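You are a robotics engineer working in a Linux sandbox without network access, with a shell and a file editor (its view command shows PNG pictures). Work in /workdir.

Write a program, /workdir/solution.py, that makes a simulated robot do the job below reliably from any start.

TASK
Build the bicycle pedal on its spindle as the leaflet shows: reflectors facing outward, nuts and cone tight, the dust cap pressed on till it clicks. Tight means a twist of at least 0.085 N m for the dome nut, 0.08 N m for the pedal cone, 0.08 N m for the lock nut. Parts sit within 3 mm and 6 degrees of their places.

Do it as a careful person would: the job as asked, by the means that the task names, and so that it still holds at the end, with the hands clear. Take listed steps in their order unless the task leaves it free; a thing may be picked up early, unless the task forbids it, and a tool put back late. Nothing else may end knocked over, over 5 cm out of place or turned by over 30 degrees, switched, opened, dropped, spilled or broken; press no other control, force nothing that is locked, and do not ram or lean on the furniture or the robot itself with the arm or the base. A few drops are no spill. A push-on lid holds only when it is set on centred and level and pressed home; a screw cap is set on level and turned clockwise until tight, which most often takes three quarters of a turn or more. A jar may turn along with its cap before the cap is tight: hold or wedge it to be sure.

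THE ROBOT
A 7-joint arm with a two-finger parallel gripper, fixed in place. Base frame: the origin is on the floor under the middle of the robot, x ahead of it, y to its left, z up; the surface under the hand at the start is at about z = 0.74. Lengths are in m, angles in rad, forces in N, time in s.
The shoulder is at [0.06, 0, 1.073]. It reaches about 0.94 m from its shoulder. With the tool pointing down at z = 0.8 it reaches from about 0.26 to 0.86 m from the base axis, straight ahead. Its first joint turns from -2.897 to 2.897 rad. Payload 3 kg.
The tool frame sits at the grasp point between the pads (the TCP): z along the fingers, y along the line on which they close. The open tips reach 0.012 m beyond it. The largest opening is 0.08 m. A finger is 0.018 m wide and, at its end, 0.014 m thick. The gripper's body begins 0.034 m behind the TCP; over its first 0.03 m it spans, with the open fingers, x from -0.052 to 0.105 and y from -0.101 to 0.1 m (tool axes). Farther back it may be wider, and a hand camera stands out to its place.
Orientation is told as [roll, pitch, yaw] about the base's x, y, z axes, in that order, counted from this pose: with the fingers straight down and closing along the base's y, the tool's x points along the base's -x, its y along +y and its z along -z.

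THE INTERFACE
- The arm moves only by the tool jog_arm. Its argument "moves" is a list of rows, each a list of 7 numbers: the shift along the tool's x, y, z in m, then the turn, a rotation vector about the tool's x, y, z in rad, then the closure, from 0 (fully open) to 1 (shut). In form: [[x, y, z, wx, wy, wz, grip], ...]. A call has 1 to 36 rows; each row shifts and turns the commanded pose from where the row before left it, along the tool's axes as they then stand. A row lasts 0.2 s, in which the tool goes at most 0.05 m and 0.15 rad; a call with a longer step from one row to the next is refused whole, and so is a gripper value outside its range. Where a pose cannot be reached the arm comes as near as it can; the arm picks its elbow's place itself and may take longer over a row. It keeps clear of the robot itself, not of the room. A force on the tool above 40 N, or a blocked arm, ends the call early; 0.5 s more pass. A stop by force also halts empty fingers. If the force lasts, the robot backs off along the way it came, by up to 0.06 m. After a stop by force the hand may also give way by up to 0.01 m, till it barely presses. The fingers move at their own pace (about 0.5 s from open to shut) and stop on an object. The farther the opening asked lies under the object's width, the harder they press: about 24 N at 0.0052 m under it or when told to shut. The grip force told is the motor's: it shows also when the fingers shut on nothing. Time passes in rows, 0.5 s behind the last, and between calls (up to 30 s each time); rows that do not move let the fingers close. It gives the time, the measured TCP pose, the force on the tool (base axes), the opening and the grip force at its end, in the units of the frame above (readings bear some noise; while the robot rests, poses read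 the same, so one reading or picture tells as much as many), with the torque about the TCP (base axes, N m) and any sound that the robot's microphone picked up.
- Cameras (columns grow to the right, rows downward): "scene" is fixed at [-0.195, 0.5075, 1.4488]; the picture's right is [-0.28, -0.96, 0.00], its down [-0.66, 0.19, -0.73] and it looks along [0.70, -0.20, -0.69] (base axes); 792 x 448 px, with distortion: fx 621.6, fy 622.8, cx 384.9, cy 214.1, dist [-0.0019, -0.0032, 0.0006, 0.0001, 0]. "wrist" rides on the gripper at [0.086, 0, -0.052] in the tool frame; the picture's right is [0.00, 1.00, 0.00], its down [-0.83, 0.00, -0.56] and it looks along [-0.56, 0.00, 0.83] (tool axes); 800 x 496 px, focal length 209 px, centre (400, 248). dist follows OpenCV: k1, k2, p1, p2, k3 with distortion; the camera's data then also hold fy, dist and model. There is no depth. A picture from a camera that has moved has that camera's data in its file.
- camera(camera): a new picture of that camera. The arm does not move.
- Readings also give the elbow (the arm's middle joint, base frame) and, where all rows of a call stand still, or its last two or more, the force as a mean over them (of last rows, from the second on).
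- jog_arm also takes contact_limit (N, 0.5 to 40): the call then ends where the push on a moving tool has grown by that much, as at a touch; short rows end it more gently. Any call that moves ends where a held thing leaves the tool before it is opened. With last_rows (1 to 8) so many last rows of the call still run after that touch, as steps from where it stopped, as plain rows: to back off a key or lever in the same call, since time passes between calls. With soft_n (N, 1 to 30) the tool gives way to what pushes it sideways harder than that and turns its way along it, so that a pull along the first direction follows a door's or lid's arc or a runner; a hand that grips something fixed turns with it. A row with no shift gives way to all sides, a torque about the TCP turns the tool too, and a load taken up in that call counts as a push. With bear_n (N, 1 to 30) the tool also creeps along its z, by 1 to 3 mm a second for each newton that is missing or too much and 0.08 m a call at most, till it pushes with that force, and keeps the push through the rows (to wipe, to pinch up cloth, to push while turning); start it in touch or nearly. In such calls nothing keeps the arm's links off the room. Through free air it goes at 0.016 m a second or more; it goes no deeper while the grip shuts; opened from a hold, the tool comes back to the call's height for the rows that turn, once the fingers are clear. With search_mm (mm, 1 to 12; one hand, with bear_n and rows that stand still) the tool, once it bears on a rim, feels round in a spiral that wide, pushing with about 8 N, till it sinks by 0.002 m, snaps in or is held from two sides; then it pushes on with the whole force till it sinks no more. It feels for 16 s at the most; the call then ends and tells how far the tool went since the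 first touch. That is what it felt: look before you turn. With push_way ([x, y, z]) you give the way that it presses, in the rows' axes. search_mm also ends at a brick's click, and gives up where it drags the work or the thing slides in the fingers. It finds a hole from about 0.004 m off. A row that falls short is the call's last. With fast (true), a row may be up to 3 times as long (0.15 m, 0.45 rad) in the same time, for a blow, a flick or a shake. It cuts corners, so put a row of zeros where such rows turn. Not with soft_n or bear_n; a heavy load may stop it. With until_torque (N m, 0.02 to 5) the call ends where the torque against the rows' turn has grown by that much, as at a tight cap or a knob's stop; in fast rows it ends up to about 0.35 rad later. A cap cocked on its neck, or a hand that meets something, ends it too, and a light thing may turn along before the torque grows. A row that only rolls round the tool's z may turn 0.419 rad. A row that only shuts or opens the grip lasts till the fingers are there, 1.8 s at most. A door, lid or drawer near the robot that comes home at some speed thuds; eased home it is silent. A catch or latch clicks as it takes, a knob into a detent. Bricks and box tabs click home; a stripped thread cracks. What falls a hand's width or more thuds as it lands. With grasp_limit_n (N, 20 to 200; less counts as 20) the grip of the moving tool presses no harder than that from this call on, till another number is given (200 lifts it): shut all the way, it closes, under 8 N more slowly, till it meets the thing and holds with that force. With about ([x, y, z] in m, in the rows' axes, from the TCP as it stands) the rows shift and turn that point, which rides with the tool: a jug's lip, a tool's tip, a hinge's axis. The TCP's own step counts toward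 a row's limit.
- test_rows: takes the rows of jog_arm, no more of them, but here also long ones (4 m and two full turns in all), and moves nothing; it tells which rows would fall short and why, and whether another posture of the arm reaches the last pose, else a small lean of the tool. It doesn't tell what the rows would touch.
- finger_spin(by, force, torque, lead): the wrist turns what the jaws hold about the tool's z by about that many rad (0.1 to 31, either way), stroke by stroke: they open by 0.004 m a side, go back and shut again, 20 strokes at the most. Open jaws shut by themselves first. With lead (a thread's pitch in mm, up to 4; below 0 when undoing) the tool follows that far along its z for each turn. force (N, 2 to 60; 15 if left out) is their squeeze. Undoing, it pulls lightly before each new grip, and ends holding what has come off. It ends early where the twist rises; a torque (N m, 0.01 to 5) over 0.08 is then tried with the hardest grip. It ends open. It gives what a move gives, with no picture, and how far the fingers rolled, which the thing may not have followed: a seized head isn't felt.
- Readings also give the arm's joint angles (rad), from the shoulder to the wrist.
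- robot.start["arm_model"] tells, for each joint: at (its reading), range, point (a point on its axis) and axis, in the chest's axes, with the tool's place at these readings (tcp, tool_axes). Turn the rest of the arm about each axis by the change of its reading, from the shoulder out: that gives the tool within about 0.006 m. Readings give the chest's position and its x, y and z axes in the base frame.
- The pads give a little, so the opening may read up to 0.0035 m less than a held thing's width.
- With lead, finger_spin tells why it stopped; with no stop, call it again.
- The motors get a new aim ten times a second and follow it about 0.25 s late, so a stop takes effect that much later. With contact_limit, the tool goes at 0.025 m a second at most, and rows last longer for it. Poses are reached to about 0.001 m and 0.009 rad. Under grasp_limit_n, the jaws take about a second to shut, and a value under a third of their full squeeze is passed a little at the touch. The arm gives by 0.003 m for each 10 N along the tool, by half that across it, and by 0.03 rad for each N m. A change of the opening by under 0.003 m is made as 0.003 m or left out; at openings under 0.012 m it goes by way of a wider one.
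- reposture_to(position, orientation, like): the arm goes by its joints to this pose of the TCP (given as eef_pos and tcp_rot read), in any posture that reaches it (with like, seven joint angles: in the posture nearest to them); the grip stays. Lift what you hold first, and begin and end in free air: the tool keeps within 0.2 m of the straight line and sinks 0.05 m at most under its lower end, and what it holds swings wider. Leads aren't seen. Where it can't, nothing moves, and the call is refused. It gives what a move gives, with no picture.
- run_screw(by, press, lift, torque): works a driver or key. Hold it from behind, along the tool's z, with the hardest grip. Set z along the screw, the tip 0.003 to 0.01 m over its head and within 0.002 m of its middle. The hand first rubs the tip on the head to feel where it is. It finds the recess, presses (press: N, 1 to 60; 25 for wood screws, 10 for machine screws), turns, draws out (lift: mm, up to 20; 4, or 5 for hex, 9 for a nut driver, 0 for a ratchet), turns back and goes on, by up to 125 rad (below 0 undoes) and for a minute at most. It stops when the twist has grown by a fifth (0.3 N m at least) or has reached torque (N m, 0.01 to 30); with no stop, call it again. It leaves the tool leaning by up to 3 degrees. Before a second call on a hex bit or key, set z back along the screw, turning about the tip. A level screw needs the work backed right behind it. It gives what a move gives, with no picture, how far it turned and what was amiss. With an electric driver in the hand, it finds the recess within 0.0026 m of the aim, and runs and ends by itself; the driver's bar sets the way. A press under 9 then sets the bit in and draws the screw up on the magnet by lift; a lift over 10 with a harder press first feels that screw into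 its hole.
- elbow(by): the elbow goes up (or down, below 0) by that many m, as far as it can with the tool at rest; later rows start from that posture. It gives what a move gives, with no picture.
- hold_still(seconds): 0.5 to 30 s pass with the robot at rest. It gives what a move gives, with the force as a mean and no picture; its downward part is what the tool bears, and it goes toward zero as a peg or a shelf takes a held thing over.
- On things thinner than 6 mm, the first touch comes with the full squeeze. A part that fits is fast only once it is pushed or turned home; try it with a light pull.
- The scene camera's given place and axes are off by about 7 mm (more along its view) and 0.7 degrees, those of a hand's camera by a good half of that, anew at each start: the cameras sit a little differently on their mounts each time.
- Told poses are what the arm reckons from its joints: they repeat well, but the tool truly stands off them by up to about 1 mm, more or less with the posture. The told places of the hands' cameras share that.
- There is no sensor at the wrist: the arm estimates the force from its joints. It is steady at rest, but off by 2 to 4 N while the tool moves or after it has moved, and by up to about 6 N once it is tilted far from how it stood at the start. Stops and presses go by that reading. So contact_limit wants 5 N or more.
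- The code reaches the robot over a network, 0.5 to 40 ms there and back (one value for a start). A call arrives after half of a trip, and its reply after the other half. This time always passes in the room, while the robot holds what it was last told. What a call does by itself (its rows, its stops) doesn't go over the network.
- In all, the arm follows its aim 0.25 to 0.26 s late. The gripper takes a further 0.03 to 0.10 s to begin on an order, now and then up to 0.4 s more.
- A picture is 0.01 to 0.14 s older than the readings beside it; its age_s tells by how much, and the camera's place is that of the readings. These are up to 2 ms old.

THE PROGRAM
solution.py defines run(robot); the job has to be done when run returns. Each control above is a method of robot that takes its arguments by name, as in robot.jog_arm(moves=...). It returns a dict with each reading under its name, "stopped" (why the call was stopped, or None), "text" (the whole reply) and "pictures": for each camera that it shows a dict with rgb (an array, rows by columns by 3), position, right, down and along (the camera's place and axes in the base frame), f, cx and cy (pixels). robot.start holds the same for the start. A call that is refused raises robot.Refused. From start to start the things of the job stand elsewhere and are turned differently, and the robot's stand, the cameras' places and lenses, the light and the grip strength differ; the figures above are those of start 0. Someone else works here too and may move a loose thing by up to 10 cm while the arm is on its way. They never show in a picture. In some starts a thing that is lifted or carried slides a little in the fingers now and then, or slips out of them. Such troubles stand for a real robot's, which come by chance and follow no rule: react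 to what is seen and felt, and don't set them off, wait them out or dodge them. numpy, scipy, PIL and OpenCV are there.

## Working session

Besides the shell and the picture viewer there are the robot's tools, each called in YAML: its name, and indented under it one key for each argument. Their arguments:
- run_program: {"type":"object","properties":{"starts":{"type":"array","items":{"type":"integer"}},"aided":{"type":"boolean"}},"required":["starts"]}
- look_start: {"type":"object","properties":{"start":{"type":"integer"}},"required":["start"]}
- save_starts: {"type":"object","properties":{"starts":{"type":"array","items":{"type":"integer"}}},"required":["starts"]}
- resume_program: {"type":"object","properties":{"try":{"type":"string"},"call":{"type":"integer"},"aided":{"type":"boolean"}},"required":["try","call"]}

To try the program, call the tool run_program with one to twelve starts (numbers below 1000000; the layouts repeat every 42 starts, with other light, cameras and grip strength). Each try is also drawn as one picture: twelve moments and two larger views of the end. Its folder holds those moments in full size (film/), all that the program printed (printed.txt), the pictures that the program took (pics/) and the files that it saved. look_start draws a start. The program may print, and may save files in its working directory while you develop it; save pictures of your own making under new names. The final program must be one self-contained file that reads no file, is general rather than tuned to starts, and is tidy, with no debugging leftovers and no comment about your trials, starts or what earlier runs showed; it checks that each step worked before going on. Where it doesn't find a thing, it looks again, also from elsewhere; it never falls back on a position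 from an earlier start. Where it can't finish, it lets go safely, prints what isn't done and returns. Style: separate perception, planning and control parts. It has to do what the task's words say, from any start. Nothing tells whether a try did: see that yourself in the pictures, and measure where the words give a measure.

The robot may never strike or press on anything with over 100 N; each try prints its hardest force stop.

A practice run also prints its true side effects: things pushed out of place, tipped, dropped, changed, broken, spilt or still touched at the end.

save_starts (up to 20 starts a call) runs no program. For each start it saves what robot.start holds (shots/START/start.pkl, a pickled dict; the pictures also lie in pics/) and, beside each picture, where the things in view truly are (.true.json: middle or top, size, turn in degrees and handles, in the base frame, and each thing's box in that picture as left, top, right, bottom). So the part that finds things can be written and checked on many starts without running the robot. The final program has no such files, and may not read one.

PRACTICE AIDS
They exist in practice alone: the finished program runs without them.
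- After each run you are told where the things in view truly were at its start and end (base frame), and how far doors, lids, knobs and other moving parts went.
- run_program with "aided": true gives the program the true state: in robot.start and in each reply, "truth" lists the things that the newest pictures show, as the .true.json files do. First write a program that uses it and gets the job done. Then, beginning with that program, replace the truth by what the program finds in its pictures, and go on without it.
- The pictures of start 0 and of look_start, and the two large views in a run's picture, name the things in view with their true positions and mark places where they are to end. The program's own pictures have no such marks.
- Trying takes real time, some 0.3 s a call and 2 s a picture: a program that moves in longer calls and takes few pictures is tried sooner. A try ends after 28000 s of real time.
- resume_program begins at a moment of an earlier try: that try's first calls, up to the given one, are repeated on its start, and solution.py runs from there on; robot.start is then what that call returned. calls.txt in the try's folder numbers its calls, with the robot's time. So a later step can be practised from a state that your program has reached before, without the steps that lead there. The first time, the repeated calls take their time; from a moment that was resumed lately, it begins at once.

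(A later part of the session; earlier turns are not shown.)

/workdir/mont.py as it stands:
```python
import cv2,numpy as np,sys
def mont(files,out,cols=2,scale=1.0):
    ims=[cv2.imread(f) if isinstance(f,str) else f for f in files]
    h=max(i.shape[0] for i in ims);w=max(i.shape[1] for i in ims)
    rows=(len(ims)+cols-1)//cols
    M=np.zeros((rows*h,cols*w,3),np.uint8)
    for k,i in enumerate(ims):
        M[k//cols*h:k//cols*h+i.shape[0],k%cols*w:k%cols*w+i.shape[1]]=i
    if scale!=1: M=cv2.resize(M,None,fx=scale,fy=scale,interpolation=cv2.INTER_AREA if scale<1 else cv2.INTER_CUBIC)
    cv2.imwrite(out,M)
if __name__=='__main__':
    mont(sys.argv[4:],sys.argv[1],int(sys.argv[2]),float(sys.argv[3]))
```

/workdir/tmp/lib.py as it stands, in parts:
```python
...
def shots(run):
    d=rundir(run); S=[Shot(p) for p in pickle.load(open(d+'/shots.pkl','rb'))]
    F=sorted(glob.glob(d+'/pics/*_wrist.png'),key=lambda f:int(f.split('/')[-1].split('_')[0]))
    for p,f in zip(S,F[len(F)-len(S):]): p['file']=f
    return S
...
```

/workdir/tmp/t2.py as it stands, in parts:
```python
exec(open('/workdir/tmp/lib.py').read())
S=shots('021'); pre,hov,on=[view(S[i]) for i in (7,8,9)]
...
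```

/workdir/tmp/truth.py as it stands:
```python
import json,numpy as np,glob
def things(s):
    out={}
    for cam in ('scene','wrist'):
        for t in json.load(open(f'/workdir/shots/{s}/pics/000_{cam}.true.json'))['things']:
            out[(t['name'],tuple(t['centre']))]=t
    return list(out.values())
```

run_program:
  starts: [8,0,27]

```text
start 8: the program ran to its end; ended at 979 s after 391 calls; force stops 0; side effects: none; picture: runs/026_start8/film.png
truly, at the start (base frame, m): pedal ball race middle [0.473, 0.367, 0.762], turned -53.0 degrees; pedal ball race middle [0.519, 0.41, 0.762], turned -53.0 degrees; pedal frame middle [0.216, 0.366, 0.782], turned 83.0 degrees; rubber tread middle [0.078, 0.571, 0.774], turned -62.0 degrees; pedal reflector middle [0.448, 0.506, 0.779], turned 127.0 degrees; rubber tread middle [0.289, 0.572, 0.774], turned -135.0 degrees; pedal reflector middle [0.477, 0.466, 0.779], turned -53.0 degrees; end plate middle [0.416, 0.439, 0.764], turned -53.0 degrees; dome nut middle [0.154, 0.66, 0.747], turned 131.0 degrees; dome nut middle [0.46, 0.289, 0.747], turned 20.0 degrees; pedal cone middle [0.313, 0.287, 0.745], turned -141.0 degrees; lock nut middle [0.374, 0.361, 0.744], turned 143.0 degrees; dust cap middle [0.175, 0.601, 0.757], turned -64.0 degrees; pedal parts board middle [0.458, 0.433, 0.753], turned -53.0 degrees; pedal leaflet middle [0.531, 0.661, 0.873], turned -40.0 degrees
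truly, at the end (base frame, m): pedal frame middle [0.288, 0.5, 0.821], turned 135.0 degrees; rubber tread middle [0.268, 0.521, 0.816], turned 138.0 degrees; pedal reflector middle [0.315, 0.472, 0.819], turned -51.0 degrees; rubber tread middle [0.309, 0.479, 0.816], turned -51.0 degrees; pedal reflector middle [0.255, 0.535, 0.778], turned 134.0 degrees; end plate middle [0.288, 0.5, 0.852], turned -46.0 degrees; dome nut middle [0.308, 0.48, 0.861], turned 159.0 degrees; dome nut middle [0.269, 0.52, 0.861], turned 96.0 degrees; dust cap middle [0.288, 0.5, 0.872], turned -62.0 degrees; pedal parts board middle [0.458, 0.433, 0.753], turned -53.0 degrees; pedal leaflet middle [0.531, 0.661, 0.873], turned -40.0 degrees

start 0: the program ran to its end; ended at 999 s after 465 calls; force stops 1, the hardest at 40 N; side effects: none; picture: runs/026_start0/film.png
truly, at the start (base frame, m): pedal ball race middle [0.576, 0.184, 0.762], turned -47.0 degrees; pedal ball race middle [0.617, 0.233, 0.762], turned -47.0 degrees; pedal frame middle [0.304, 0.305, 0.782], turned -97.0 degrees; rubber tread middle [0.329, 0.385, 0.774], turned -30.0 degrees; pedal reflector middle [0.534, 0.32, 0.779], turned 133.0 degrees; rubber tread middle [0.261, 0.429, 0.774], turned 140.0 degrees; pedal reflector middle [0.568, 0.284, 0.779], turned -47.0 degrees; end plate middle [0.511, 0.25, 0.764], turned -47.0 degrees; dome nut middle [0.454, 0.433, 0.747], turned 7.0 degrees; dome nut middle [0.729, 0.427, 0.747], turned -67.0 degrees; pedal cone middle [0.488, 0.102, 0.745], turned -85.0 degrees; lock nut middle [0.425, 0.303, 0.744], turned -33.0 degrees; dust cap middle [0.346, 0.456, 0.757], turned 115.0 degrees; hub ball race middle [0.11, 0.647, 0.762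], turned -45.0 degrees; pawl middle [0.079, 0.616, 0.757], turned -45.0 degrees; snap ring middle [0.156, 0.689, 0.762], turned -45.0 degrees
truly, at the end (base frame, m): pedal frame middle [0.395, 0.395, 0.821], turned -44.0 degrees; rubber tread middle [0.416, 0.375, 0.816], turned -44.0 degrees; pedal reflector middle [0.384, 0.492, 0.743], turned -75.0 degrees; rubber tread middle [0.374, 0.415, 0.816], turned 116.0 degrees; end plate middle [0.394, 0.395, 0.852], turned -44.0 degrees; dome nut middle [0.374, 0.414, 0.861], turned -16.0 degrees; dome nut middle [0.415, 0.375, 0.861], turned -3.0 degrees; lock nut middle [0.204, 0.293, 0.744], turned 78.0 degrees; dust cap middle [0.395, 0.395, 0.873], turned 11.0 degrees; pedal leaflet middle [0.521, 0.645, 0.873], turned -30.0 degrees; pedal parts board middle [0.553, 0.249, 0.753], turned -47.0 degrees

start 27: the program ran to its end; ended at 425 s after 251 calls; force stops 0; side effects: pedal tread0 on the floor; picture: runs/026_start27/film.png
truly, at the start (base frame, m): pedal ball race middle [0.573, 0.44, 0.762], turned -45.0 degrees; pedal ball race middle [0.612, 0.49, 0.762], turned -45.0 degrees; pedal frame middle [0.25, 0.784, 0.782], turned 159.0 degrees; rubber tread middle [0.427, 0.781, 0.774], turned 19.0 degrees; pedal reflector middle [0.527, 0.574, 0.779], turned 135.0 degrees; rubber tread middle [0.279, 0.646, 0.774], turned 71.0 degrees; pedal reflector middle [0.562, 0.539, 0.779], turned -45.0 degrees; end plate middle [0.506, 0.503, 0.764], turned -45.0 degrees; dome nut middle [0.456, 0.682, 0.747], turned -41.0 degrees; dome nut middle [0.412, 0.476, 0.747], turned -169.0 degrees; pedal cone middle [0.673, 0.631, 0.745], turned -19.0 degrees; lock nut middle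 [0.533, 0.386, 0.744], turned -51.0 degrees; dust cap middle [0.211, 0.56, 0.757], turned -51.0 degrees
truly, at the end (base frame, m): pedal frame middle [0.395, 0.606, 0.821], turned 136.0 degrees; pedal reflector middle [0.527, 0.574, 0.779], turned 135.0 degrees; rubber tread middle [0.374, 0.626, 0.816], turned 136.0 degrees; dome nut middle [0.456, 0.682, 0.747], turned -41.0 degrees; dome nut middle [0.412, 0.476, 0.747], turned -169.0 degrees; pedal cone middle [0.424, 0.382, 0.745], turned -49.0 degrees; dust cap middle [0.211, 0.56, 0.757], turned -51.0 degrees; pedal parts board middle [0.549, 0.503, 0.753], turned -45.0 degrees; pawl middle [0.079, 0.828, 0.757], turned -45.0 degrees
Setback: the arm does not reach its goal.
Setback: the tread is not where it was.
Setback: the arm does not reach its goal.
Setback: the tread is not where it was.
Not finished: the tread is nowhere to be seen.
```

```bash
cd /workdir && grep "^#" runs/026_start8/log.txt | grep -v "  spin" | cut -c3-150
```

```text
stand (287.53 501.34 740.00 yaw 135.1 tilt 0.0 -0.0) cal 0.73 [ 1.  -0.4  4.8]
tray (415.58 440.16 739.53 yaw -53.2 tilt 0.0 -0.0) leaflet (463.00 585.00 740.00 yaw -39.8 tilt 0.0 -0.0)
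found lock nut (372.90 362.05 739.36 yaw 23.1 tilt 0.0 -0.0) 1.64
found dome nut (458.95 289.80 739.91 yaw -0.0 tilt -0.0 -0.0) 1.56
found cone (312.39 288.63 739.76 yaw -0.0 tilt 0.0 -0.0) 1.54
found dome nut (152.76 660.75 740.01 yaw -0.0 tilt -0.0 -0.0) 1.52
found tread (289.03 573.82 739.73 yaw -134.8 tilt 0.0 -0.0) 1.44
found tread (76.21 573.15 739.93 yaw -62.2 tilt 0.0 0.0) 1.35
found dust cap (174.36 601.45 739.81 yaw -0.0 tilt 0.0 0.0) 1.22
found frame (215.00 367.26 739.93 yaw 83.0 tilt 0.0 -0.0) 1.08
STEP lower ball race
 confirm ball race (472.49 367.63 759.52 yaw -53.2 tilt 0.0 -0.0) moved 0.9 0.74
 confirm ball race (472.46 367.67 759.47 yaw -53.2 tilt 0.0 -0.0) moved 0.1 0.78
  at rest: off [ 1.04 -0.13] change [0.04 0.1  0.01] [-0.1  0.   0. ] 0.78
 took ball race gap 17.5 lean -0 twist 40 hold (-1.09 0.10 -12.71 yaw -135.2 tilt 0.2 0.2)
  in flight: change [-0.02 -0.    0.  ] [0.  0.1 0. ] 0.83 <- 0.82
  line [-0.12  0.34]
  lowered to [-0.38  0.36 75.74] [-0.8  1.  -2.4] False
 seen lower ball race (-0.05 -0.47 2.26 yaw 0.0 tilt 0.0 -0.0) 0.67
NOT IN PLACE lower ball race
STEP frame
 confirm frame (215.06 366.65 739.86 yaw 83.1 tilt 0.0 -0.0) moved 0.6 0.75
 confirm frame (214.96 366.69 739.68 yaw 83.0 tilt 0.0 -0.0) moved 0.2 0.74
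  at rest: off [0.55 0.33] change [-0.67  0.4   0.05] [ 0.2  0.2 -0. ] 0.74
 took frame gap 23.0 lean -0 twist 31 hold (0.13 0.47 -80.41 yaw -15.1 tilt -0.1 -0.3)
  in flight: change [ 0.72 -0.02 -0.02] [0.  0.5 0. ] 0.69 <- 0.68
  line [0.07 0.18]
  lowered to [ 0.33  0.22 -0.09] [-2.6  1.4 -1.3] False
 seen frame (0.11 -0.41 -0.03 yaw 0.1 tilt -0.0 -0.1) 0.78
STEP tread
 confirm tread (76.58 572.81 739.91 yaw -62.3 tilt 0.0 -0.0) moved 0.5 0.90
 confirm tread (76.46 572.79 739.77 yaw -62.3 tilt 0.0 -0.0) moved 0.2 0.86
  at rest: off [ 0.34 -0.22] change [-0.02  0.    0.1 ] [0.1 0.1 0.6] 0.62
 took tread gap 22.3 lean 0 twist 29 hold (-0.32 -0.11 -70.17 yaw -179.5 tilt -0.1 0.2)
  in flight: change [-0.52 -0.05  0.21] [ 0.  -0.3 -0.2] 0.71 <- 0.64
  line [-0.19  0.47]
  lowered to [-0.51 -0.07 -0.16] [-0.6 -0.1  2.4] False
 frame (0.60 -0.22 38.56 yaw 0.8 tilt -0.1 -0.1) 0.75
 seen tread (0.35 -0.09 -0.18 yaw -1.2 tilt 0.1 0.1) 0.77
STEP tread
 confirm tread (288.90 573.58 739.69 yaw -135.2 tilt 0.0 -0.0) moved 0.3 0.88
 confirm tread (289.00 573.57 739.57 yaw -135.1 tilt 0.0 -0.0) moved 0.2 0.87
  at rest: off [-0.4  -1.08] change [ 0.05 -0.13  0.03] [-0.2  0.   3.2] 0.70
 took tread gap 22.6 lean 0 twist -23 hold (0.35 -0.29 -69.89 yaw -177.0 tilt 0.2 0.4)
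  in flight: change [-0.41  0.08  3.92] [-0.1 -0.2  3. ] 0.73 <- 0.25
  line [-0.04 -0.05]
  lowered to [-0.36  0.35 -0.1 ] [ 0.9  0.4 -0.1] False
 frame (0.56 -0.04 38.55 yaw 0.3 tilt -0.1 -0.1) 0.72
 seen tread (-0.45 0.08 -0.27 yaw 0.2 tilt 0.1 -0.1) 0.78
STEP reflector
 confirm reflector (477.56 466.04 749.59 yaw -51.3 tilt 0.1 -0.3) moved 0.8 0.70
 confirm reflector (477.24 466.52 749.70 yaw -50.6 tilt 0.2 -0.6) moved 0.6 0.66
  at rest: off [ 0.25 -0.71] change [ 0.1  -0.15 -0.  ] [ 0.   0.  -0.3] 0.54
 took reflector gap 15.1 lean -1 twist -99 hold (-0.35 -0.09 -58.93 yaw -0.3 tilt 0.1 -0.1)
  in flight: change [ 6.04 -0.45  2.07] [ 0.4  6.3 -1.8] 0.68 <- 0.47
  line [ 0.08 -0.08]
  lowered to [-0.27  0.57 57.24] [-2.3  0.4  0.6] True
  lowered to [-0.08 -0.32 56.14] [-0.9 -0.5 -1.1] True
  line [-0.71 -0.68]
  lowered to [-1.38  1.45 15.54] [-2.6  3.   3.8] False
 frame (0.04 0.29 38.67 yaw -0.8 tilt -0.7 -0.1) 0.74
  orange 0.00 over 0.00
 seen reflector (-0.00 -0.00 0.00 yaw -0.0 tilt 0.0 0.0) 0.00
STEP reflector
 confirm reflector (445.92 507.64 749.47 yaw 126.6 tilt -0.2 0.6) moved 0.2 0.77
 confirm reflector (446.75 506.58 749.43 yaw 125.8 tilt -0.8 1.3) moved 1.4 0.71
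  at rest: off [-0.57 -0.08] change [0.1  0.16 0.02] [-0.  -0.1 -0.4] 0.66
 took reflector gap 15.1 lean 2 twist -107 hold (0.47 0.19 -59.59 yaw 179.2 tilt -0.3 -0.1)
  in flight: change [-1.84 -0.03  2.27] [ 0.  -1.9 -1.6] 0.66 <- 0.64
  line [0.08 0.4 ]
  lowered to [9.300e-01 2.000e-02 3.918e+01] [-1.9  1.8  0. ] True
  lowered to [ 0.72 -0.07 14.88] [ 0.4 -0.7  0.6] False
 frame (0.86 -0.28 38.55 yaw -0.4 tilt -0.4 0.0) 0.75
  orange 0.00 over 0.20
 seen reflector (0.00 0.00 0.00 yaw 0.0 tilt -0.0 0.0) -0.20
NOT IN PLACE reflector
STEP end plate
 confirm end plate (415.31 440.04 761.52 yaw -53.3 tilt 0.0 -0.0) moved 0.3 0.94
 confirm end plate (415.37 439.99 761.29 yaw -53.2 tilt 0.0 -0.0) moved 0.2 0.91
  at rest: off [0.58 0.13] change [0.1  0.16 0.01] [0.  0.1 0.1] 0.91
 took end plate gap 30.2 lean 0 twist 76 hold (-0.69 0.15 -8.10 yaw 179.9 tilt 0.4 0.0)
  in flight: change [-0.1   0.01  0.07] [-0.1 -0.1 -0. ] 0.81 <- 0.80
  line [0.21 0.36]
  lowered to [-0.21  0.64 -0.3 ] [-2.1  0.5 -0.9] False
 frame (1.04 -0.14 38.79 yaw -0.4 tilt -0.4 -0.0) 0.72
 seen end plate (0.25 -0.50 -0.27 yaw 0.4 tilt 0.4 -0.7) 0.87
STEP dome nut
 confirm dome nut (459.21 289.90 739.90 yaw -0.0 tilt -0.0 -0.0) moved 0.3 0.74
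 confirm dome nut (459.17 289.96 739.89 yaw -0.0 tilt -0.0 -0.0) moved 0.1 0.76
  at rest: off [0.39 0.41] change [0.76 0.08 0.01] [ 0. -0.  0.] 0.61
 took dome nut gap 13.0 lean 0 twist 39 hold (-1.15 0.05 -12.49 yaw -75.0 tilt 0.2 0.2)
  in flight: change [-0.01  0.01  0.03] [-0. -0.  0.] 0.60 <- 0.60
  line [0.06 0.01]
  lowered to [0.23 0.06 4.96] [-0.2 -2.7 -0.4] False
  tight True
 frame (0.72 -0.17 38.52 yaw -0.8 tilt -0.4 0.1) 0.74
 seen dome nut (0.04 -0.39 0.05 yaw 0.0 tilt -0.0 0.5) 0.79
STEP dome nut
 confirm dome nut (153.17 660.74 740.01 yaw 0.0 tilt 0.0 -0.0) moved 0.4 0.77
 confirm dome nut (153.04 660.52 739.99 yaw 0.0 tilt 0.0 -0.0) moved 0.3 0.76
  at rest: off [0.06 0.2 ] change [ 0.23 -0.03  0.  ] [ 0.  0. -0.] 0.61
 took dome nut gap 13.0 lean 0 twist 38 hold (-0.29 -0.05 -12.62 yaw -120.0 tilt 0.1 0.2)
  in flight: change [-0.01  0.03  0.08] [ 0.  -0.1 -0. ] 0.68 <- 0.67
  line [ 0.1  -0.03]
  lowered to [0.6  0.03 5.48] [-0.6 -0.1  2.3] False
  tight True
 frame (0.09 0.33 38.65 yaw -1.7 tilt -0.4 0.0) 0.79
 seen dome nut (-0.34 0.58 0.23 yaw 0.0 tilt 0.2 -0.3) 0.70
STEP upper ball race
 confirm ball race (518.42 410.86 759.51 yaw -53.2 tilt 0.0 -0.0) moved 0.6 0.77
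 confirm ball race (518.50 410.92 759.46 yaw -53.2 tilt 0.0 -0.0) moved 0.1 0.76
  at rest: off [-0.68 -0.23] change [0.63 0.08 0.02] [-0.1 -0.   0. ] 0.75
 took ball race gap 17.5 lean -0 twist 40 hold (0.05 0.07 -11.99 yaw -134.7 tilt 0.2 0.2)
  in flight: change [-0.03  0.01 -0.  ] [-0.   0.1  0. ] 0.80 <- 0.79
  line [-0.23 -0.08]
  lowered to [ 0.33 -0.02  4.49] [-2.6  0.5  0.9] False
 frame (0.37 0.31 38.45 yaw 0.1 tilt -0.4 -0.1) 0.77
 seen upper ball race (0.53 -0.25 2.54 yaw 0.0 tilt 0.4 -0.2) 0.65
NOT IN PLACE upper ball race
STEP cone
 confirm cone (312.81 288.22 739.74 yaw 0.0 tilt 0.0 -0.0) moved 0.6 0.86
 confirm cone (312.65 288.31 739.74 yaw 0.0 tilt 0.0 -0.0) moved 0.2 0.85
  at rest: off [0.54 0.18] change [0.1  0.1  0.02] [-0.1  0.   0. ] 0.86
 took cone gap 19.0 lean -0 twist 41 hold (-0.65 0.13 -12.78 yaw -90.1 tilt 0.2 -0.3)
  in flight: change [-0.03 -0.    0.03] [-0.   0.1  0. ] 0.83 <- 0.82
  line [0.06 0.11]
  lowered to [-0.16 -0.31  4.16] [-0.4 -0.2 -1.1] True
  tight True
 frame (0.26 0.46 38.52 yaw 0.3 tilt -0.4 -0.1) 0.73
 seen cone (-0.16 -0.06 -0.17 yaw 0.0 tilt 0.1 -0.1) 0.71
STEP lock nut
 confirm lock nut (373.32 361.87 739.34 yaw 23.3 tilt 0.0 -0.0) moved 0.5 0.91
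 confirm lock nut (373.38 361.87 739.27 yaw 22.6 tilt 0.0 -0.0) moved 0.1 0.88
  at rest: off [0.44 0.14] change [-0.07  0.1  -0.  ] [ 0.  -0.   0.7] 0.88
 took lock nut gap 13.7 lean 0 twist 34 hold (-0.37 0.09 -12.84 yaw -59.2 tilt 0.3 0.1)
  in flight: change [-0.01  0.04 -0.03] [ 0.  -0.   1.2] 0.83 <- 0.84
  line [ 0.16 -0.25]
  lowered to [-0.06 -0.25  6.41] [-0.3 -0.4  0.3] True
  tight True
 frame (0.33 0.51 38.48 yaw 0.7 tilt -0.4 -0.1) 0.71
 seen lock nut (-0.09 -0.21 -0.44 yaw 16.1 tilt -0.0 -0.1) 0.86
STEP dust cap
 confirm dust cap (174.44 601.18 739.73 yaw -0.0 tilt 0.0 -0.0) moved 0.3 0.59
 confirm dust cap (174.29 601.22 739.47 yaw -0.0 tilt 0.0 -0.0) moved 0.3 0.62
  at rest: off [0.62 0.27] change [-0.31  0.1  -0.  ] [0. 0. 0.] 0.62
 took dust cap gap 28.8 lean -0 twist 26 hold (-0.31 0.07 -32.40 yaw -105.2 tilt 0.1 0.1)
  in flight: change [ 0.03  0.03 -0.04] [-0. -0. -0.] 0.72 <- 0.72
  line [-0.04  0.02]
  lowered to [-0.12 -0.54  2.83] [-0.8  0.5  1.1] False
  pressed snap [-2.3 -1.5 19. ]
 frame (0.53 0.36 38.43 yaw 0.8 tilt -0.4 -0.2) 0.74
 seen dust cap (-0.23 0.11 -0.26 yaw -0.0 tilt 0.6 0.1) 0.63
```

```bash
cd /workdir && cat > sv.py <<'E'
# usage: sv.py run[,run..] tag-substring|idx,idx box|- cols [scale]
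exec(open('/workdir/tmp/lib.py').read())
ims=[]
for run in sys.argv[1].split(','):
    S=shots(run); key=sys.argv[2]
    idx=[int(i) for i in key.split(',')] if key[0] in '-0123456789' else [i for i,p in enumerate(S) if any(k in p['tag'] for k in key.split(','))]
    for i in idx:
        im=cv2.rotate(S[i]['rgb'][...,::-1].copy(),cv2.ROTATE_180)
        if sys.argv[3]!='-': x0,y0,x1,y1=map(int,sys.argv[3].split(',')); im=im[y0:y1,x0:x1]
        sc=float(sys.argv[5]) if len(sys.argv)>5 else 1
        im=cv2.resize((255*(im/255)**.8).astype(np.uint8),None,fx=sc,fy=sc,interpolation=cv2.INTER_CUBIC if sc>1 else cv2.INTER_AREA)
        cv2.putText(im,'%s %d %s'%(run.split('start')[-1],i,S[i]['tag']),(3,14),0,.5,(0,255,255),1); ims.append(im)
c=int(sys.argv[4]); ims+=[np.zeros_like(ims[0])]*(-len(ims)%c)
cv2.imwrite('/workdir/tmp/m1.png',np.vstack([np.hstack(ims[i:i+c]) for i in range(0,len(ims),c)]))
E
python3 sv.py 026_start8,026_start0 "reflector gripped,reflector hover" 340,130,460,310 4 3; grep "^#" runs/026_start0/log.txt | grep -v "  spin\|confirm\|found\| frame (" | cut -c3-130 | awk '/STEP tread/{f=1} f' | head -90
```

```text
STEP tread
  at rest: off [-0.42  0.35] change [-0.22  0.06  0.07] [ 0.   0.2 -0.8] 0.66
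 took tread gap 22.6 lean 0 twist 76 hold (0.64 0.09 -69.81 yaw -0.9 tilt -0.4 -0.1)
  in flight: change [-0.25  0.14  0.16] [-0.1 -0.1 -0.7] 0.70 <- 0.65
  line [-0.3   0.15]
  lowered to [ 0.4   0.45 -0.98] [-0.5 -0.5  0.1] False
 seen tread (-0.28 -0.51 -0.51 yaw 0.1 tilt -0.1 0.2) 0.68
STEP tread
  at rest: off [-0.73 -0.1 ] change [-0.28 -0.    0.09] [0.  0.2 0.5] 0.52
 took tread gap 22.6 lean 0 twist 90 hold (1.02 0.01 -69.94 yaw -179.8 tilt -0.3 -0.0)
  in flight: change [-0.45 -0.03  0.3 ] [ 0.  -0.2 -0.7] 0.63 <- 0.54
  line [0.   0.09]
  lowered to [ 0.2   0.11 -0.31] [-0.3  0.4  0.4] False
 seen tread (-0.43 -0.03 -0.34 yaw -0.7 tilt 0.3 -0.1) 0.73
STEP reflector
  at rest: off [-0.01  0.36] change [0.64 0.34 0.01] [ 0.   0.  -0.3] 0.53
 took reflector gap 15.4 lean -1 twist 97 hold (-0.64 0.49 -59.02 yaw -0.3 tilt -0.1 -0.3)
  in flight: change [0.47 0.35 1.87] [-0.4  0.5 -0.2] 0.63 <- 0.42
  line [0.15 0.07]
  lowered to [-0.25  0.53 58.2 ] [-1.2 -0.8  1.3] True
  lowered to [-0.25  0.13 57.9 ] [ 0.4 -0.3  0.5] True
  line [0.15 0.06]
  lowered to [-0.35  1.43 57.  ] [-1.5  0.   1.4] True
  lowered to [-0.85  1.43 24.6 ] [-0.5  0.5  0.7] True
  lowered to [-1.75  0.93 22.2 ] [-0.1 -1.5 -0.1] True
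  lowered to [-1.45  1.63 20.9 ] [-0.7 -0.1  1. ] True
  lowered to [-1.78  1.83 20.39] [-2.4  0.8 -0.5] True
  line [-0.04  0.35]
  lowered to [-0.75  0.76 19.6 ] [-1.3 -1.1 -1. ] True
  lowered to [-0.75  0.96 19.4 ] [-1.7 -0.4  0.6] True
  line [-0.55  0.15]
  lowered to [ 0.15  0.36 18.9 ] [-2.6  0.   1.6] True
  lowered to [-0.25  0.16 17.9 ] [-0.9 -1.   1. ] True
  line [-0.16  0.24]
  lowered to [-0.55  0.66 17.1 ] [-1.6 -0.1 -0.4] True
  lowered to [-0.39  1.49 15.5 ] [-2.7 -0.3  3.4] False
  orange 0.00 over 0.00
 seen reflector (0.00 0.00 0.00 yaw -0.0 tilt -0.0 -0.0) 0.00
STEP reflector
  at rest: off [0.58 0.82] change [-0.38  0.3   0.03] [-0.   0.1 -1.2] 0.58
 took reflector gap 15.5 lean 1 twist 105 hold (-0.20 0.54 -58.67 yaw 178.8 tilt 0.3 -0.5)
  in flight: change [-2.11  0.25  0.02] [-0.2 -2.2 -0.6] 0.68 <- 0.60
  line [-0.17  0.  ]
  lowered to [ 0.47  0.2  34.83] [-0.2 -1.  -1.4] True
  lowered to [ 0.48  0.6  15.03] [-1.1 -1.7  0.5] True
  orange 0.91 over 0.24
 seen reflector (0.00 0.00 0.00 yaw 0.0 tilt 0.0 -0.0) 0.68
STEP end plate
  at rest: off [0.22 0.9 ] change [-0.06  0.    0.07] [-0.  -0.1  0. ] 0.88
 took end plate gap 30.0 lean 0 twist 104 hold (-0.16 0.02 -7.34 yaw -180.0 tilt 0.6 -0.4)
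  in flight: change [-0.21 -0.01  0.14] [ 0.  -0.3  0.1] 0.80 <- 0.76
  line [-0.2  0.4]
  lowered to [ 0.1 -0.4 -0.6] [-0.6 -1.7  0.6] False
 seen end plate (-0.64 0.10 -0.03 yaw -0.3 tilt 0.4 -0.3) 0.83
STEP dome nut
  at rest: off [-0.89  0.84] change [0.67 0.02 0.01] [-0.  0. -0.] 0.46
 took dome nut gap 13.1 lean -0 twist 147 hold (0.22 0.09 -13.24 yaw 165.1 tilt -0.2 -0.6)
  in flight: change [-0.01  0.01 -0.25] [ 0.  -0.1 -0. ] 0.60 <- 0.57
  line [ 0.23 -0.75]
  lowered to [-0.03 -0.18  4.97] [ 0.4 -1.3  2.5] False
  tight True
 seen dome nut (0.08 -0.76 0.13 yaw 0.0 tilt 0.0 0.4) 0.75
STEP dome nut
  at rest: off [ 0.02 -0.39] change [0.31 0.03 0.  ] [ 0.  0. -0.] 0.44
 took dome nut gap 12.5 lean 0 twist 57 hold (-0.33 0.02 -12.47 yaw -90.2 tilt 0.0 0.0)
  in flight: change [-0.01  0.02 -0.04] [-0.  -0.1  0. ] 0.56 <- 0.56
  line [ 0.65 -0.43]
  lowered to [ 0.75 -0.3   5.71] [-0.6 -1.4  2.9] False
  tight True
 seen dome nut (-0.05 0.29 0.88 yaw 0.0 tilt 0.1 -0.3) 0.73
STEP upper ball race
  at rest: off [-0.4  -0.57] change [0.07 0.02 0.01] [-0.1  0.  -0. ] 0.78
 took ball race gap 16.6 lean 0 twist 51 hold (0.33 0.01 -12.09 yaw -119.8 tilt 0.1 0.3)
  in flight: change [-0.02 -0.01  0.01] [-0.   0.1  0. ] 0.76 <- 0.76
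  line [-0.1  -0.01]
  lowered to [0.5  0.21 4.31] [-0.3 -1.5  0.6] False
 seen upper ball race (-0.11 0.30 0.72 yaw -0.0 tilt -0.0 0.3) 0.63
STEP cone
  at rest: off [-0.24  0.35] change [ 0.19 -0.02  0.03] [-0.1  0.1 -0. ] 0.81
 took cone gap 19.0 lean -0 twist 47 hold (0.04 -0.02 -12.88 yaw -59.9 tilt 0.2 0.0)
  in flight: change [-0.04 -0.02  0.08] [ 0.   0.1 -0. ] 0.77 <- 0.75
  line [0.05 0.48]
  lowered to [-0.05  0.12  4.19] [-0.9 -1.9  2.2] False
  tight True
 seen cone (0.04 0.21 -0.43 yaw 0.0 tilt 0.4 -0.2) 0.67
STEP lock nut
  at rest: off [ 0.57 -0.53] change [0.42 0.06 0.01] [-0.1 -0.   0.7] 0.44
 took lock nut gap 13.7 lean 0 twist 63 hold (-0.98 0.05 -12.65 yaw -119.2 tilt -0.0 0.0)
  in flight: change [ 0.   -0.05  4.6 ] [-0.   0.   0.7] 0.46 <- 0.38
  line [0.11 0.11]
```

View /workdir/tmp/m1.png

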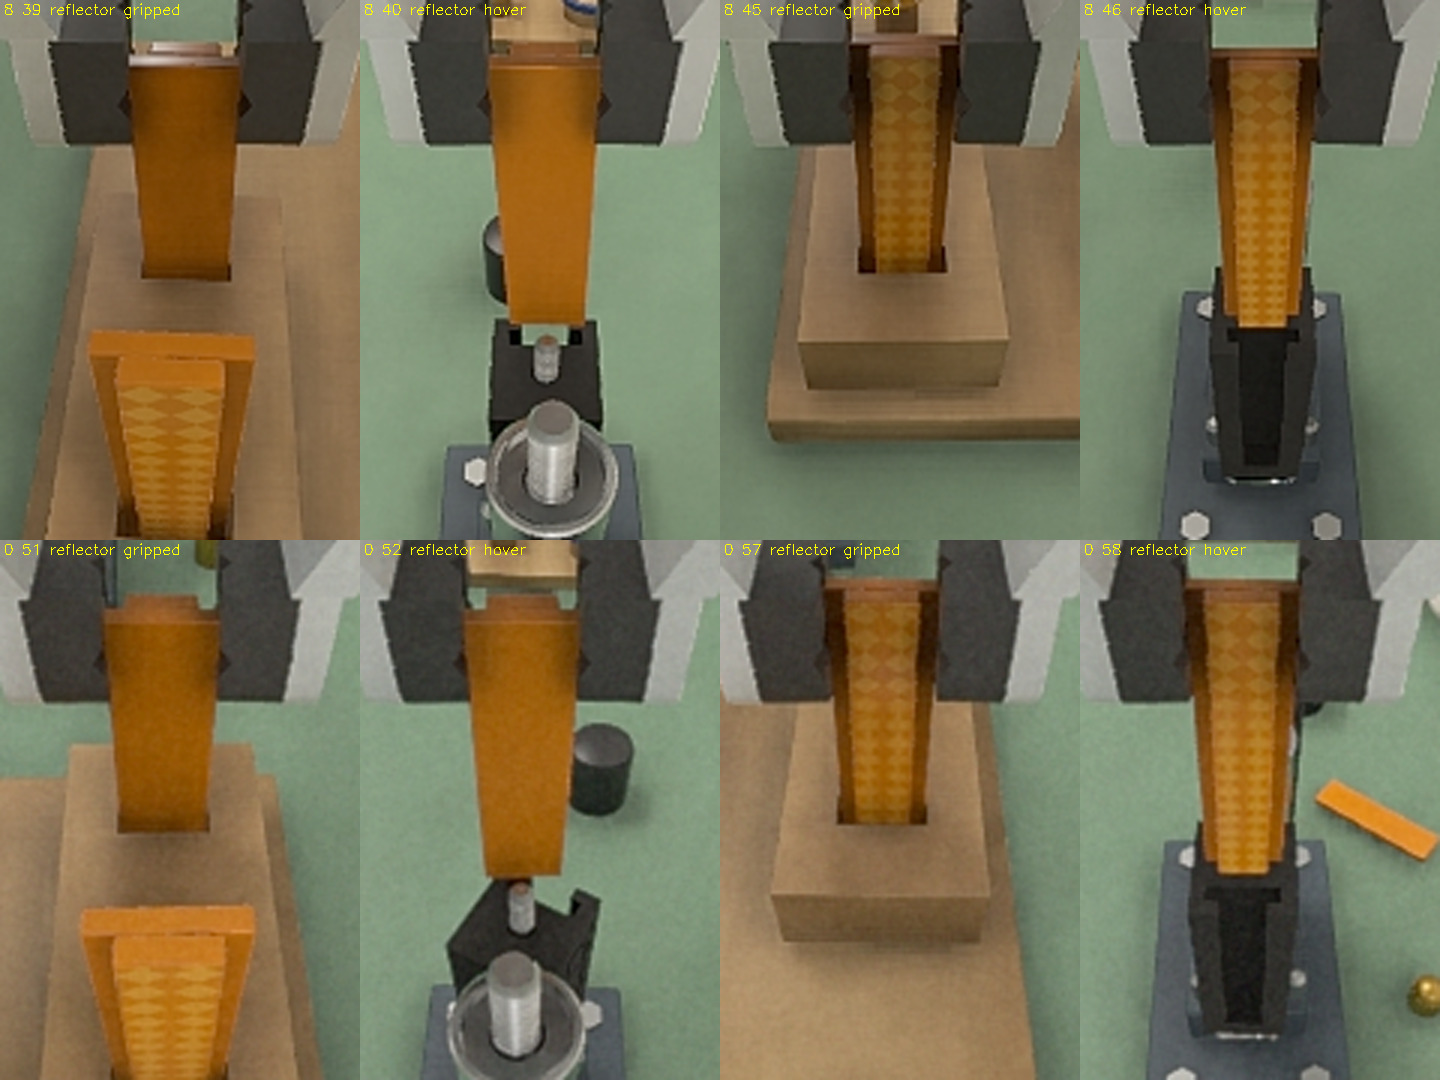

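```bash
cd /workdir && awk '/STEP tread/{n++} n>=1' runs/026_start0/log.txt | grep -n "" | sed -n '14,75p' | grep -v "confirm\|at rest\|in flight" | cut -c1-150; python3 sv.py 026_start0 36,37,38,39,43,44,45,46,47,48 320,130,480,350 5 2
```

```text
14:123 r171 jog_arm {'moves': 3} t204 [262.9 427.9 833.6] [0.0, 0.007, 2.454] F[-1.8, 0.8, -2.2] M[0.01, -0.17, -0.11] g22.6/24 q-0.31
15:124 r173 jog_arm {'moves': 10} t207 [374.9 414.4 941.7] [-0.004, 0.008, 2.381] F[-0.4, 0.4, -0.8] M[0.06, 0.01, -0.03] g22.6/24 q-0.53
16:125 camera wrist shot 38
18:126 r175 jog_arm {'moves': 3} t208 [374.9 413.8 933.7] [-0.003, 0.009, 2.372] F[-0.2, -0.9, -0.7] M[0.25, -0.04, 0.06] g22.6/24 q-0.52
19:127 r176 jog_arm {'moves': 3} t209 [375.2 414.5 933.4] [-0.003, 0.009, 2.372] F[-0.7, -0.4, -1.4] M[0.1, -0.15, -0.03] g22.6/24 q-0.52
20:128 r177 jog_arm {'moves': 3} t210 [375.  413.4 933.8] [-0.003, 0.009, 2.372] F[-0.6, -0.8, -1.0] M[0.16, -0.08, -0.05] g22.6/24 q-0.52
21:129 r178 jog_arm {'moves': 3} t212 [375.6 413.7 933.6] [-0.003, 0.009, 2.372] F[-0.5, -0.1, -0.8] M[0.15, -0.05, -0.04] g22.6/24 q-0.52
22:#   line [-0.3   0.15]
23:130 r186 jog_arm {'moves': 33, 'contact_limit': 7} t219 [375.7 414.3 850.8] [-0.003, 0.009, 2.372] F[-0.5, -0.5, 0.1] M[0.05, -0.11, 0.07] g22.6/24
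24:#   lowered to [ 0.4   0.45 -0.98] [-0.5 -0.5  0.1] False
25:131 r187 jog_arm {'moves': 1} t220 [375.8 414.4 850.8] [-0.003, 0.009, 2.372] F[-0.3, -0.4, 0.3] M[0.06, -0.12, 0.08] g32.6/0 q-0.42
26:132 r188 jog_arm {'moves': 6} t222 [375.6 414.  912.5] [-0.003, 0.009, 2.372] F[-1.2, 0.1, -0.9] M[0.25, -0.14, -0.1] g32.6/0 q-0.46
27:133 r189 jog_arm {'moves': 11} t224 [380.2 390.3 911.9] [0.0, 0.0, -2.875] F[-1.8, -0.4, -0.3] M[0.16, -0.18, -0.03] g32.6/0 q-0.43
28:134 camera wrist shot 39
29:135 r191 jog_arm {'moves': 18} t228 [398.7 408.7 911.9] [0.0, 0.0, 1.314] F[-1.7, 0.5, -1.2] M[-0.05, -0.14, -0.06] g32.6/0 q-0.61
30:136 camera wrist shot 40
31:137 r193 jog_arm {'moves': 15} t232 [409.5 391.4 911.7] [0.002, -0.003, -0.258] F[-1.5, -0.6, -0.8] M[0.1, -0.16, -0.04] g32.6/0 q-0.87
32:138 camera wrist shot 41
33:#  frame (-0.42 -0.02 38.63 yaw 0.3 tilt -0.0 -0.1) 0.73
34:#  seen tread (-0.28 -0.51 -0.51 yaw 0.1 tilt -0.1 0.2) 0.68
35:# STEP tread
36:139 r195 jog_arm {'moves': 1} t233 [409.5 391.4 911.8] [0.004, -0.003, -0.258] F[-1.4, -0.5, -0.8] M[0.11, -0.14, -0.03] g37.6/0 q-0.87
37:140 r198 jog_arm {'moves': 28} t239 [138.  504.  853.9] [0.0, 0.002, 3.016] F[-0.8, -0.4, -0.6] M[0.11, 0.04, 0.1] g37.6/0 q-0.32
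38:141 camera wrist shot 42
40:142 r199 jog_arm {'moves': 2} t240 [139.  504.8 834.8] [-0.002, 0.003, 2.998] F[-0.3, 0.5, 0.8] M[0.18, 0.08, -0.05] g37.6/0 q-0.30
41:143 camera wrist shot 43
43:144 r200 jog_arm {'moves': 9, 'contact_limit': 9} t243 [139.2 505.  809.1] [0.0, 0.003, 2.998] F[-1.4, -0.5, -0.5] M[0.19, -0.18, 0.08] g37.6/0 q-0
44:145 r201 jog_arm {'moves': 1} t244 [139.2 505.  809.2] [0.0, 0.003, 2.998] F[-1.4, -0.6, -0.3] M[0.17, -0.18, 0.07] g22.6/24 q-0.29
45:146 camera wrist shot 44
47:#  took tread gap 22.6 lean 0 twist 90 hold (1.02 0.01 -69.94 yaw -179.8 tilt -0.3 -0.0)
48:147 r203 jog_arm {'moves': 3} t245 [138.5 505.2 834.6] [0.0, 0.003, 2.998] F[-0.6, -0.5, -1.6] M[0.11, -0.08, -0.1] g22.6/24 q-0.32
49:148 r206 jog_arm {'moves': 15} t249 [415.4 374.3 941.7] [0.002, 0.011, 2.361] F[-0.9, -2.1, -0.7] M[0.38, -0.08, -0.01] g22.6/24 q-0.69
50:149 camera wrist shot 45
52:150 r208 jog_arm {'moves': 3} t250 [415.2 374.2 933.9] [0.0, 0.009, 2.347] F[-0.4, 0.7, -1.0] M[0.02, -0.13, 0.0] g22.6/24 q-0.68
53:151 r209 jog_arm {'moves': 3} t251 [415.5 374.1 933.6] [0.0, 0.009, 2.347] F[-1.4, -0.5, 0.2] M[0.07, -0.08, -0.1] g22.6/24 q-0.68
54:152 r210 jog_arm {'moves': 3} t252 [415.8 373.7 933.5] [0.0, 0.009, 2.347] F[-1.1, -0.9, -1.2] M[0.15, -0.07, -0.04] g22.6/24 q-0.68
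55:153 r211 jog_arm {'moves': 3} t253 [415.5 373.6 933.2] [0.0, 0.009, 2.347] F[-0.4, -1.6, 0.1] M[0.27, -0.04, -0.02] g22.6/24 q-0.67
56:#   line [0.   0.09]
57:154 r221 jog_arm {'moves': 33, 'contact_limit': 7} t260 [415.7 373.8 851.5] [0.0, 0.009, 2.346] F[-0.3, 0.4, 0.4] M[0.06, 0.0, 0.0] g22.6/24 q-0.57
58:#   lowered to [ 0.2   0.11 -0.31] [-0.3  0.4  0.4] False
59:155 r223 jog_arm {'moves': 1} t262 [415.6 373.8 851.5] [0.0, 0.009, 2.347] F[-0.3, 0.1, 0.1] M[0.06, 0.02, -0.01] g32.6/0 q-0.57
60:156 r224 jog_arm {'moves': 6} t263 [415.8 372.6 912.1] [0.0, 0.009, 2.346] F[-1.1, 0.6, -1.8] M[0.0, -0.09, -0.12] g32.6/0 q-0.65
61:157 r225 jog_arm {'moves': 11} t266 [380.4 390.  911.7] [0.002, 0.005, -2.874] F[0.3, -1.0, -0.8] M[0.3, -0.01, -0.1] g32.6/0 q-0.55
62:158 camera wrist shot 46
63:159 r227 jog_arm {'moves': 18} t270 [398.5 408.5 911.6] [-0.002, 0.0, 1.311] F[-0.6, -1.5, -0.8] M[0.27, -0.06, 0.08] g32.6/0 q-0.77
64:160 camera wrist shot 47
65:161 r229 jog_arm {'moves': 15} t274 [409.2 390.4 912.2] [0.003, -0.003, -0.26] F[-1.2, 1.2, -0.7] M[-0.03, -0.1, -0.1] g32.6/0 q-1.04
66:162 camera wrist shot 48
67:#  frame (-0.26 -0.54 38.44 yaw 0.2 tilt 0.2 0.1) 0.67
68:#  seen tread (-0.43 -0.03 -0.34 yaw -0.7 tilt 0.3 -0.1) 0.73
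69:# STEP reflector
70:163 r231 jog_arm {'moves': 1} t276 [409.3 390.4 912.2] [0.003, -0.003, -0.26] F[-1.2, 1.2, -0.6] M[-0.01, -0.1, -0.11] g29.6/0 q-1.04
71:164 r233 jog_arm {'moves': 23} t281 [534.3 320.7 853.5] [0.002, 0.003, 2.33] F[-1.5, -1.9, 0.0] M[0.32, -0.22, 0.04] g29.6/0 q-0.52
72:165 camera wrist shot 49
74:166 r234 jog_arm {'moves': 2} t282 [533.4 321.2 834.6] [0.0, 0.001, 2.305] F[-0.2, -1.4, 0.4] M[0.26, 0.0, 0.0] g29.6/0 q-0.49
75:167 camera wrist shot 50
```

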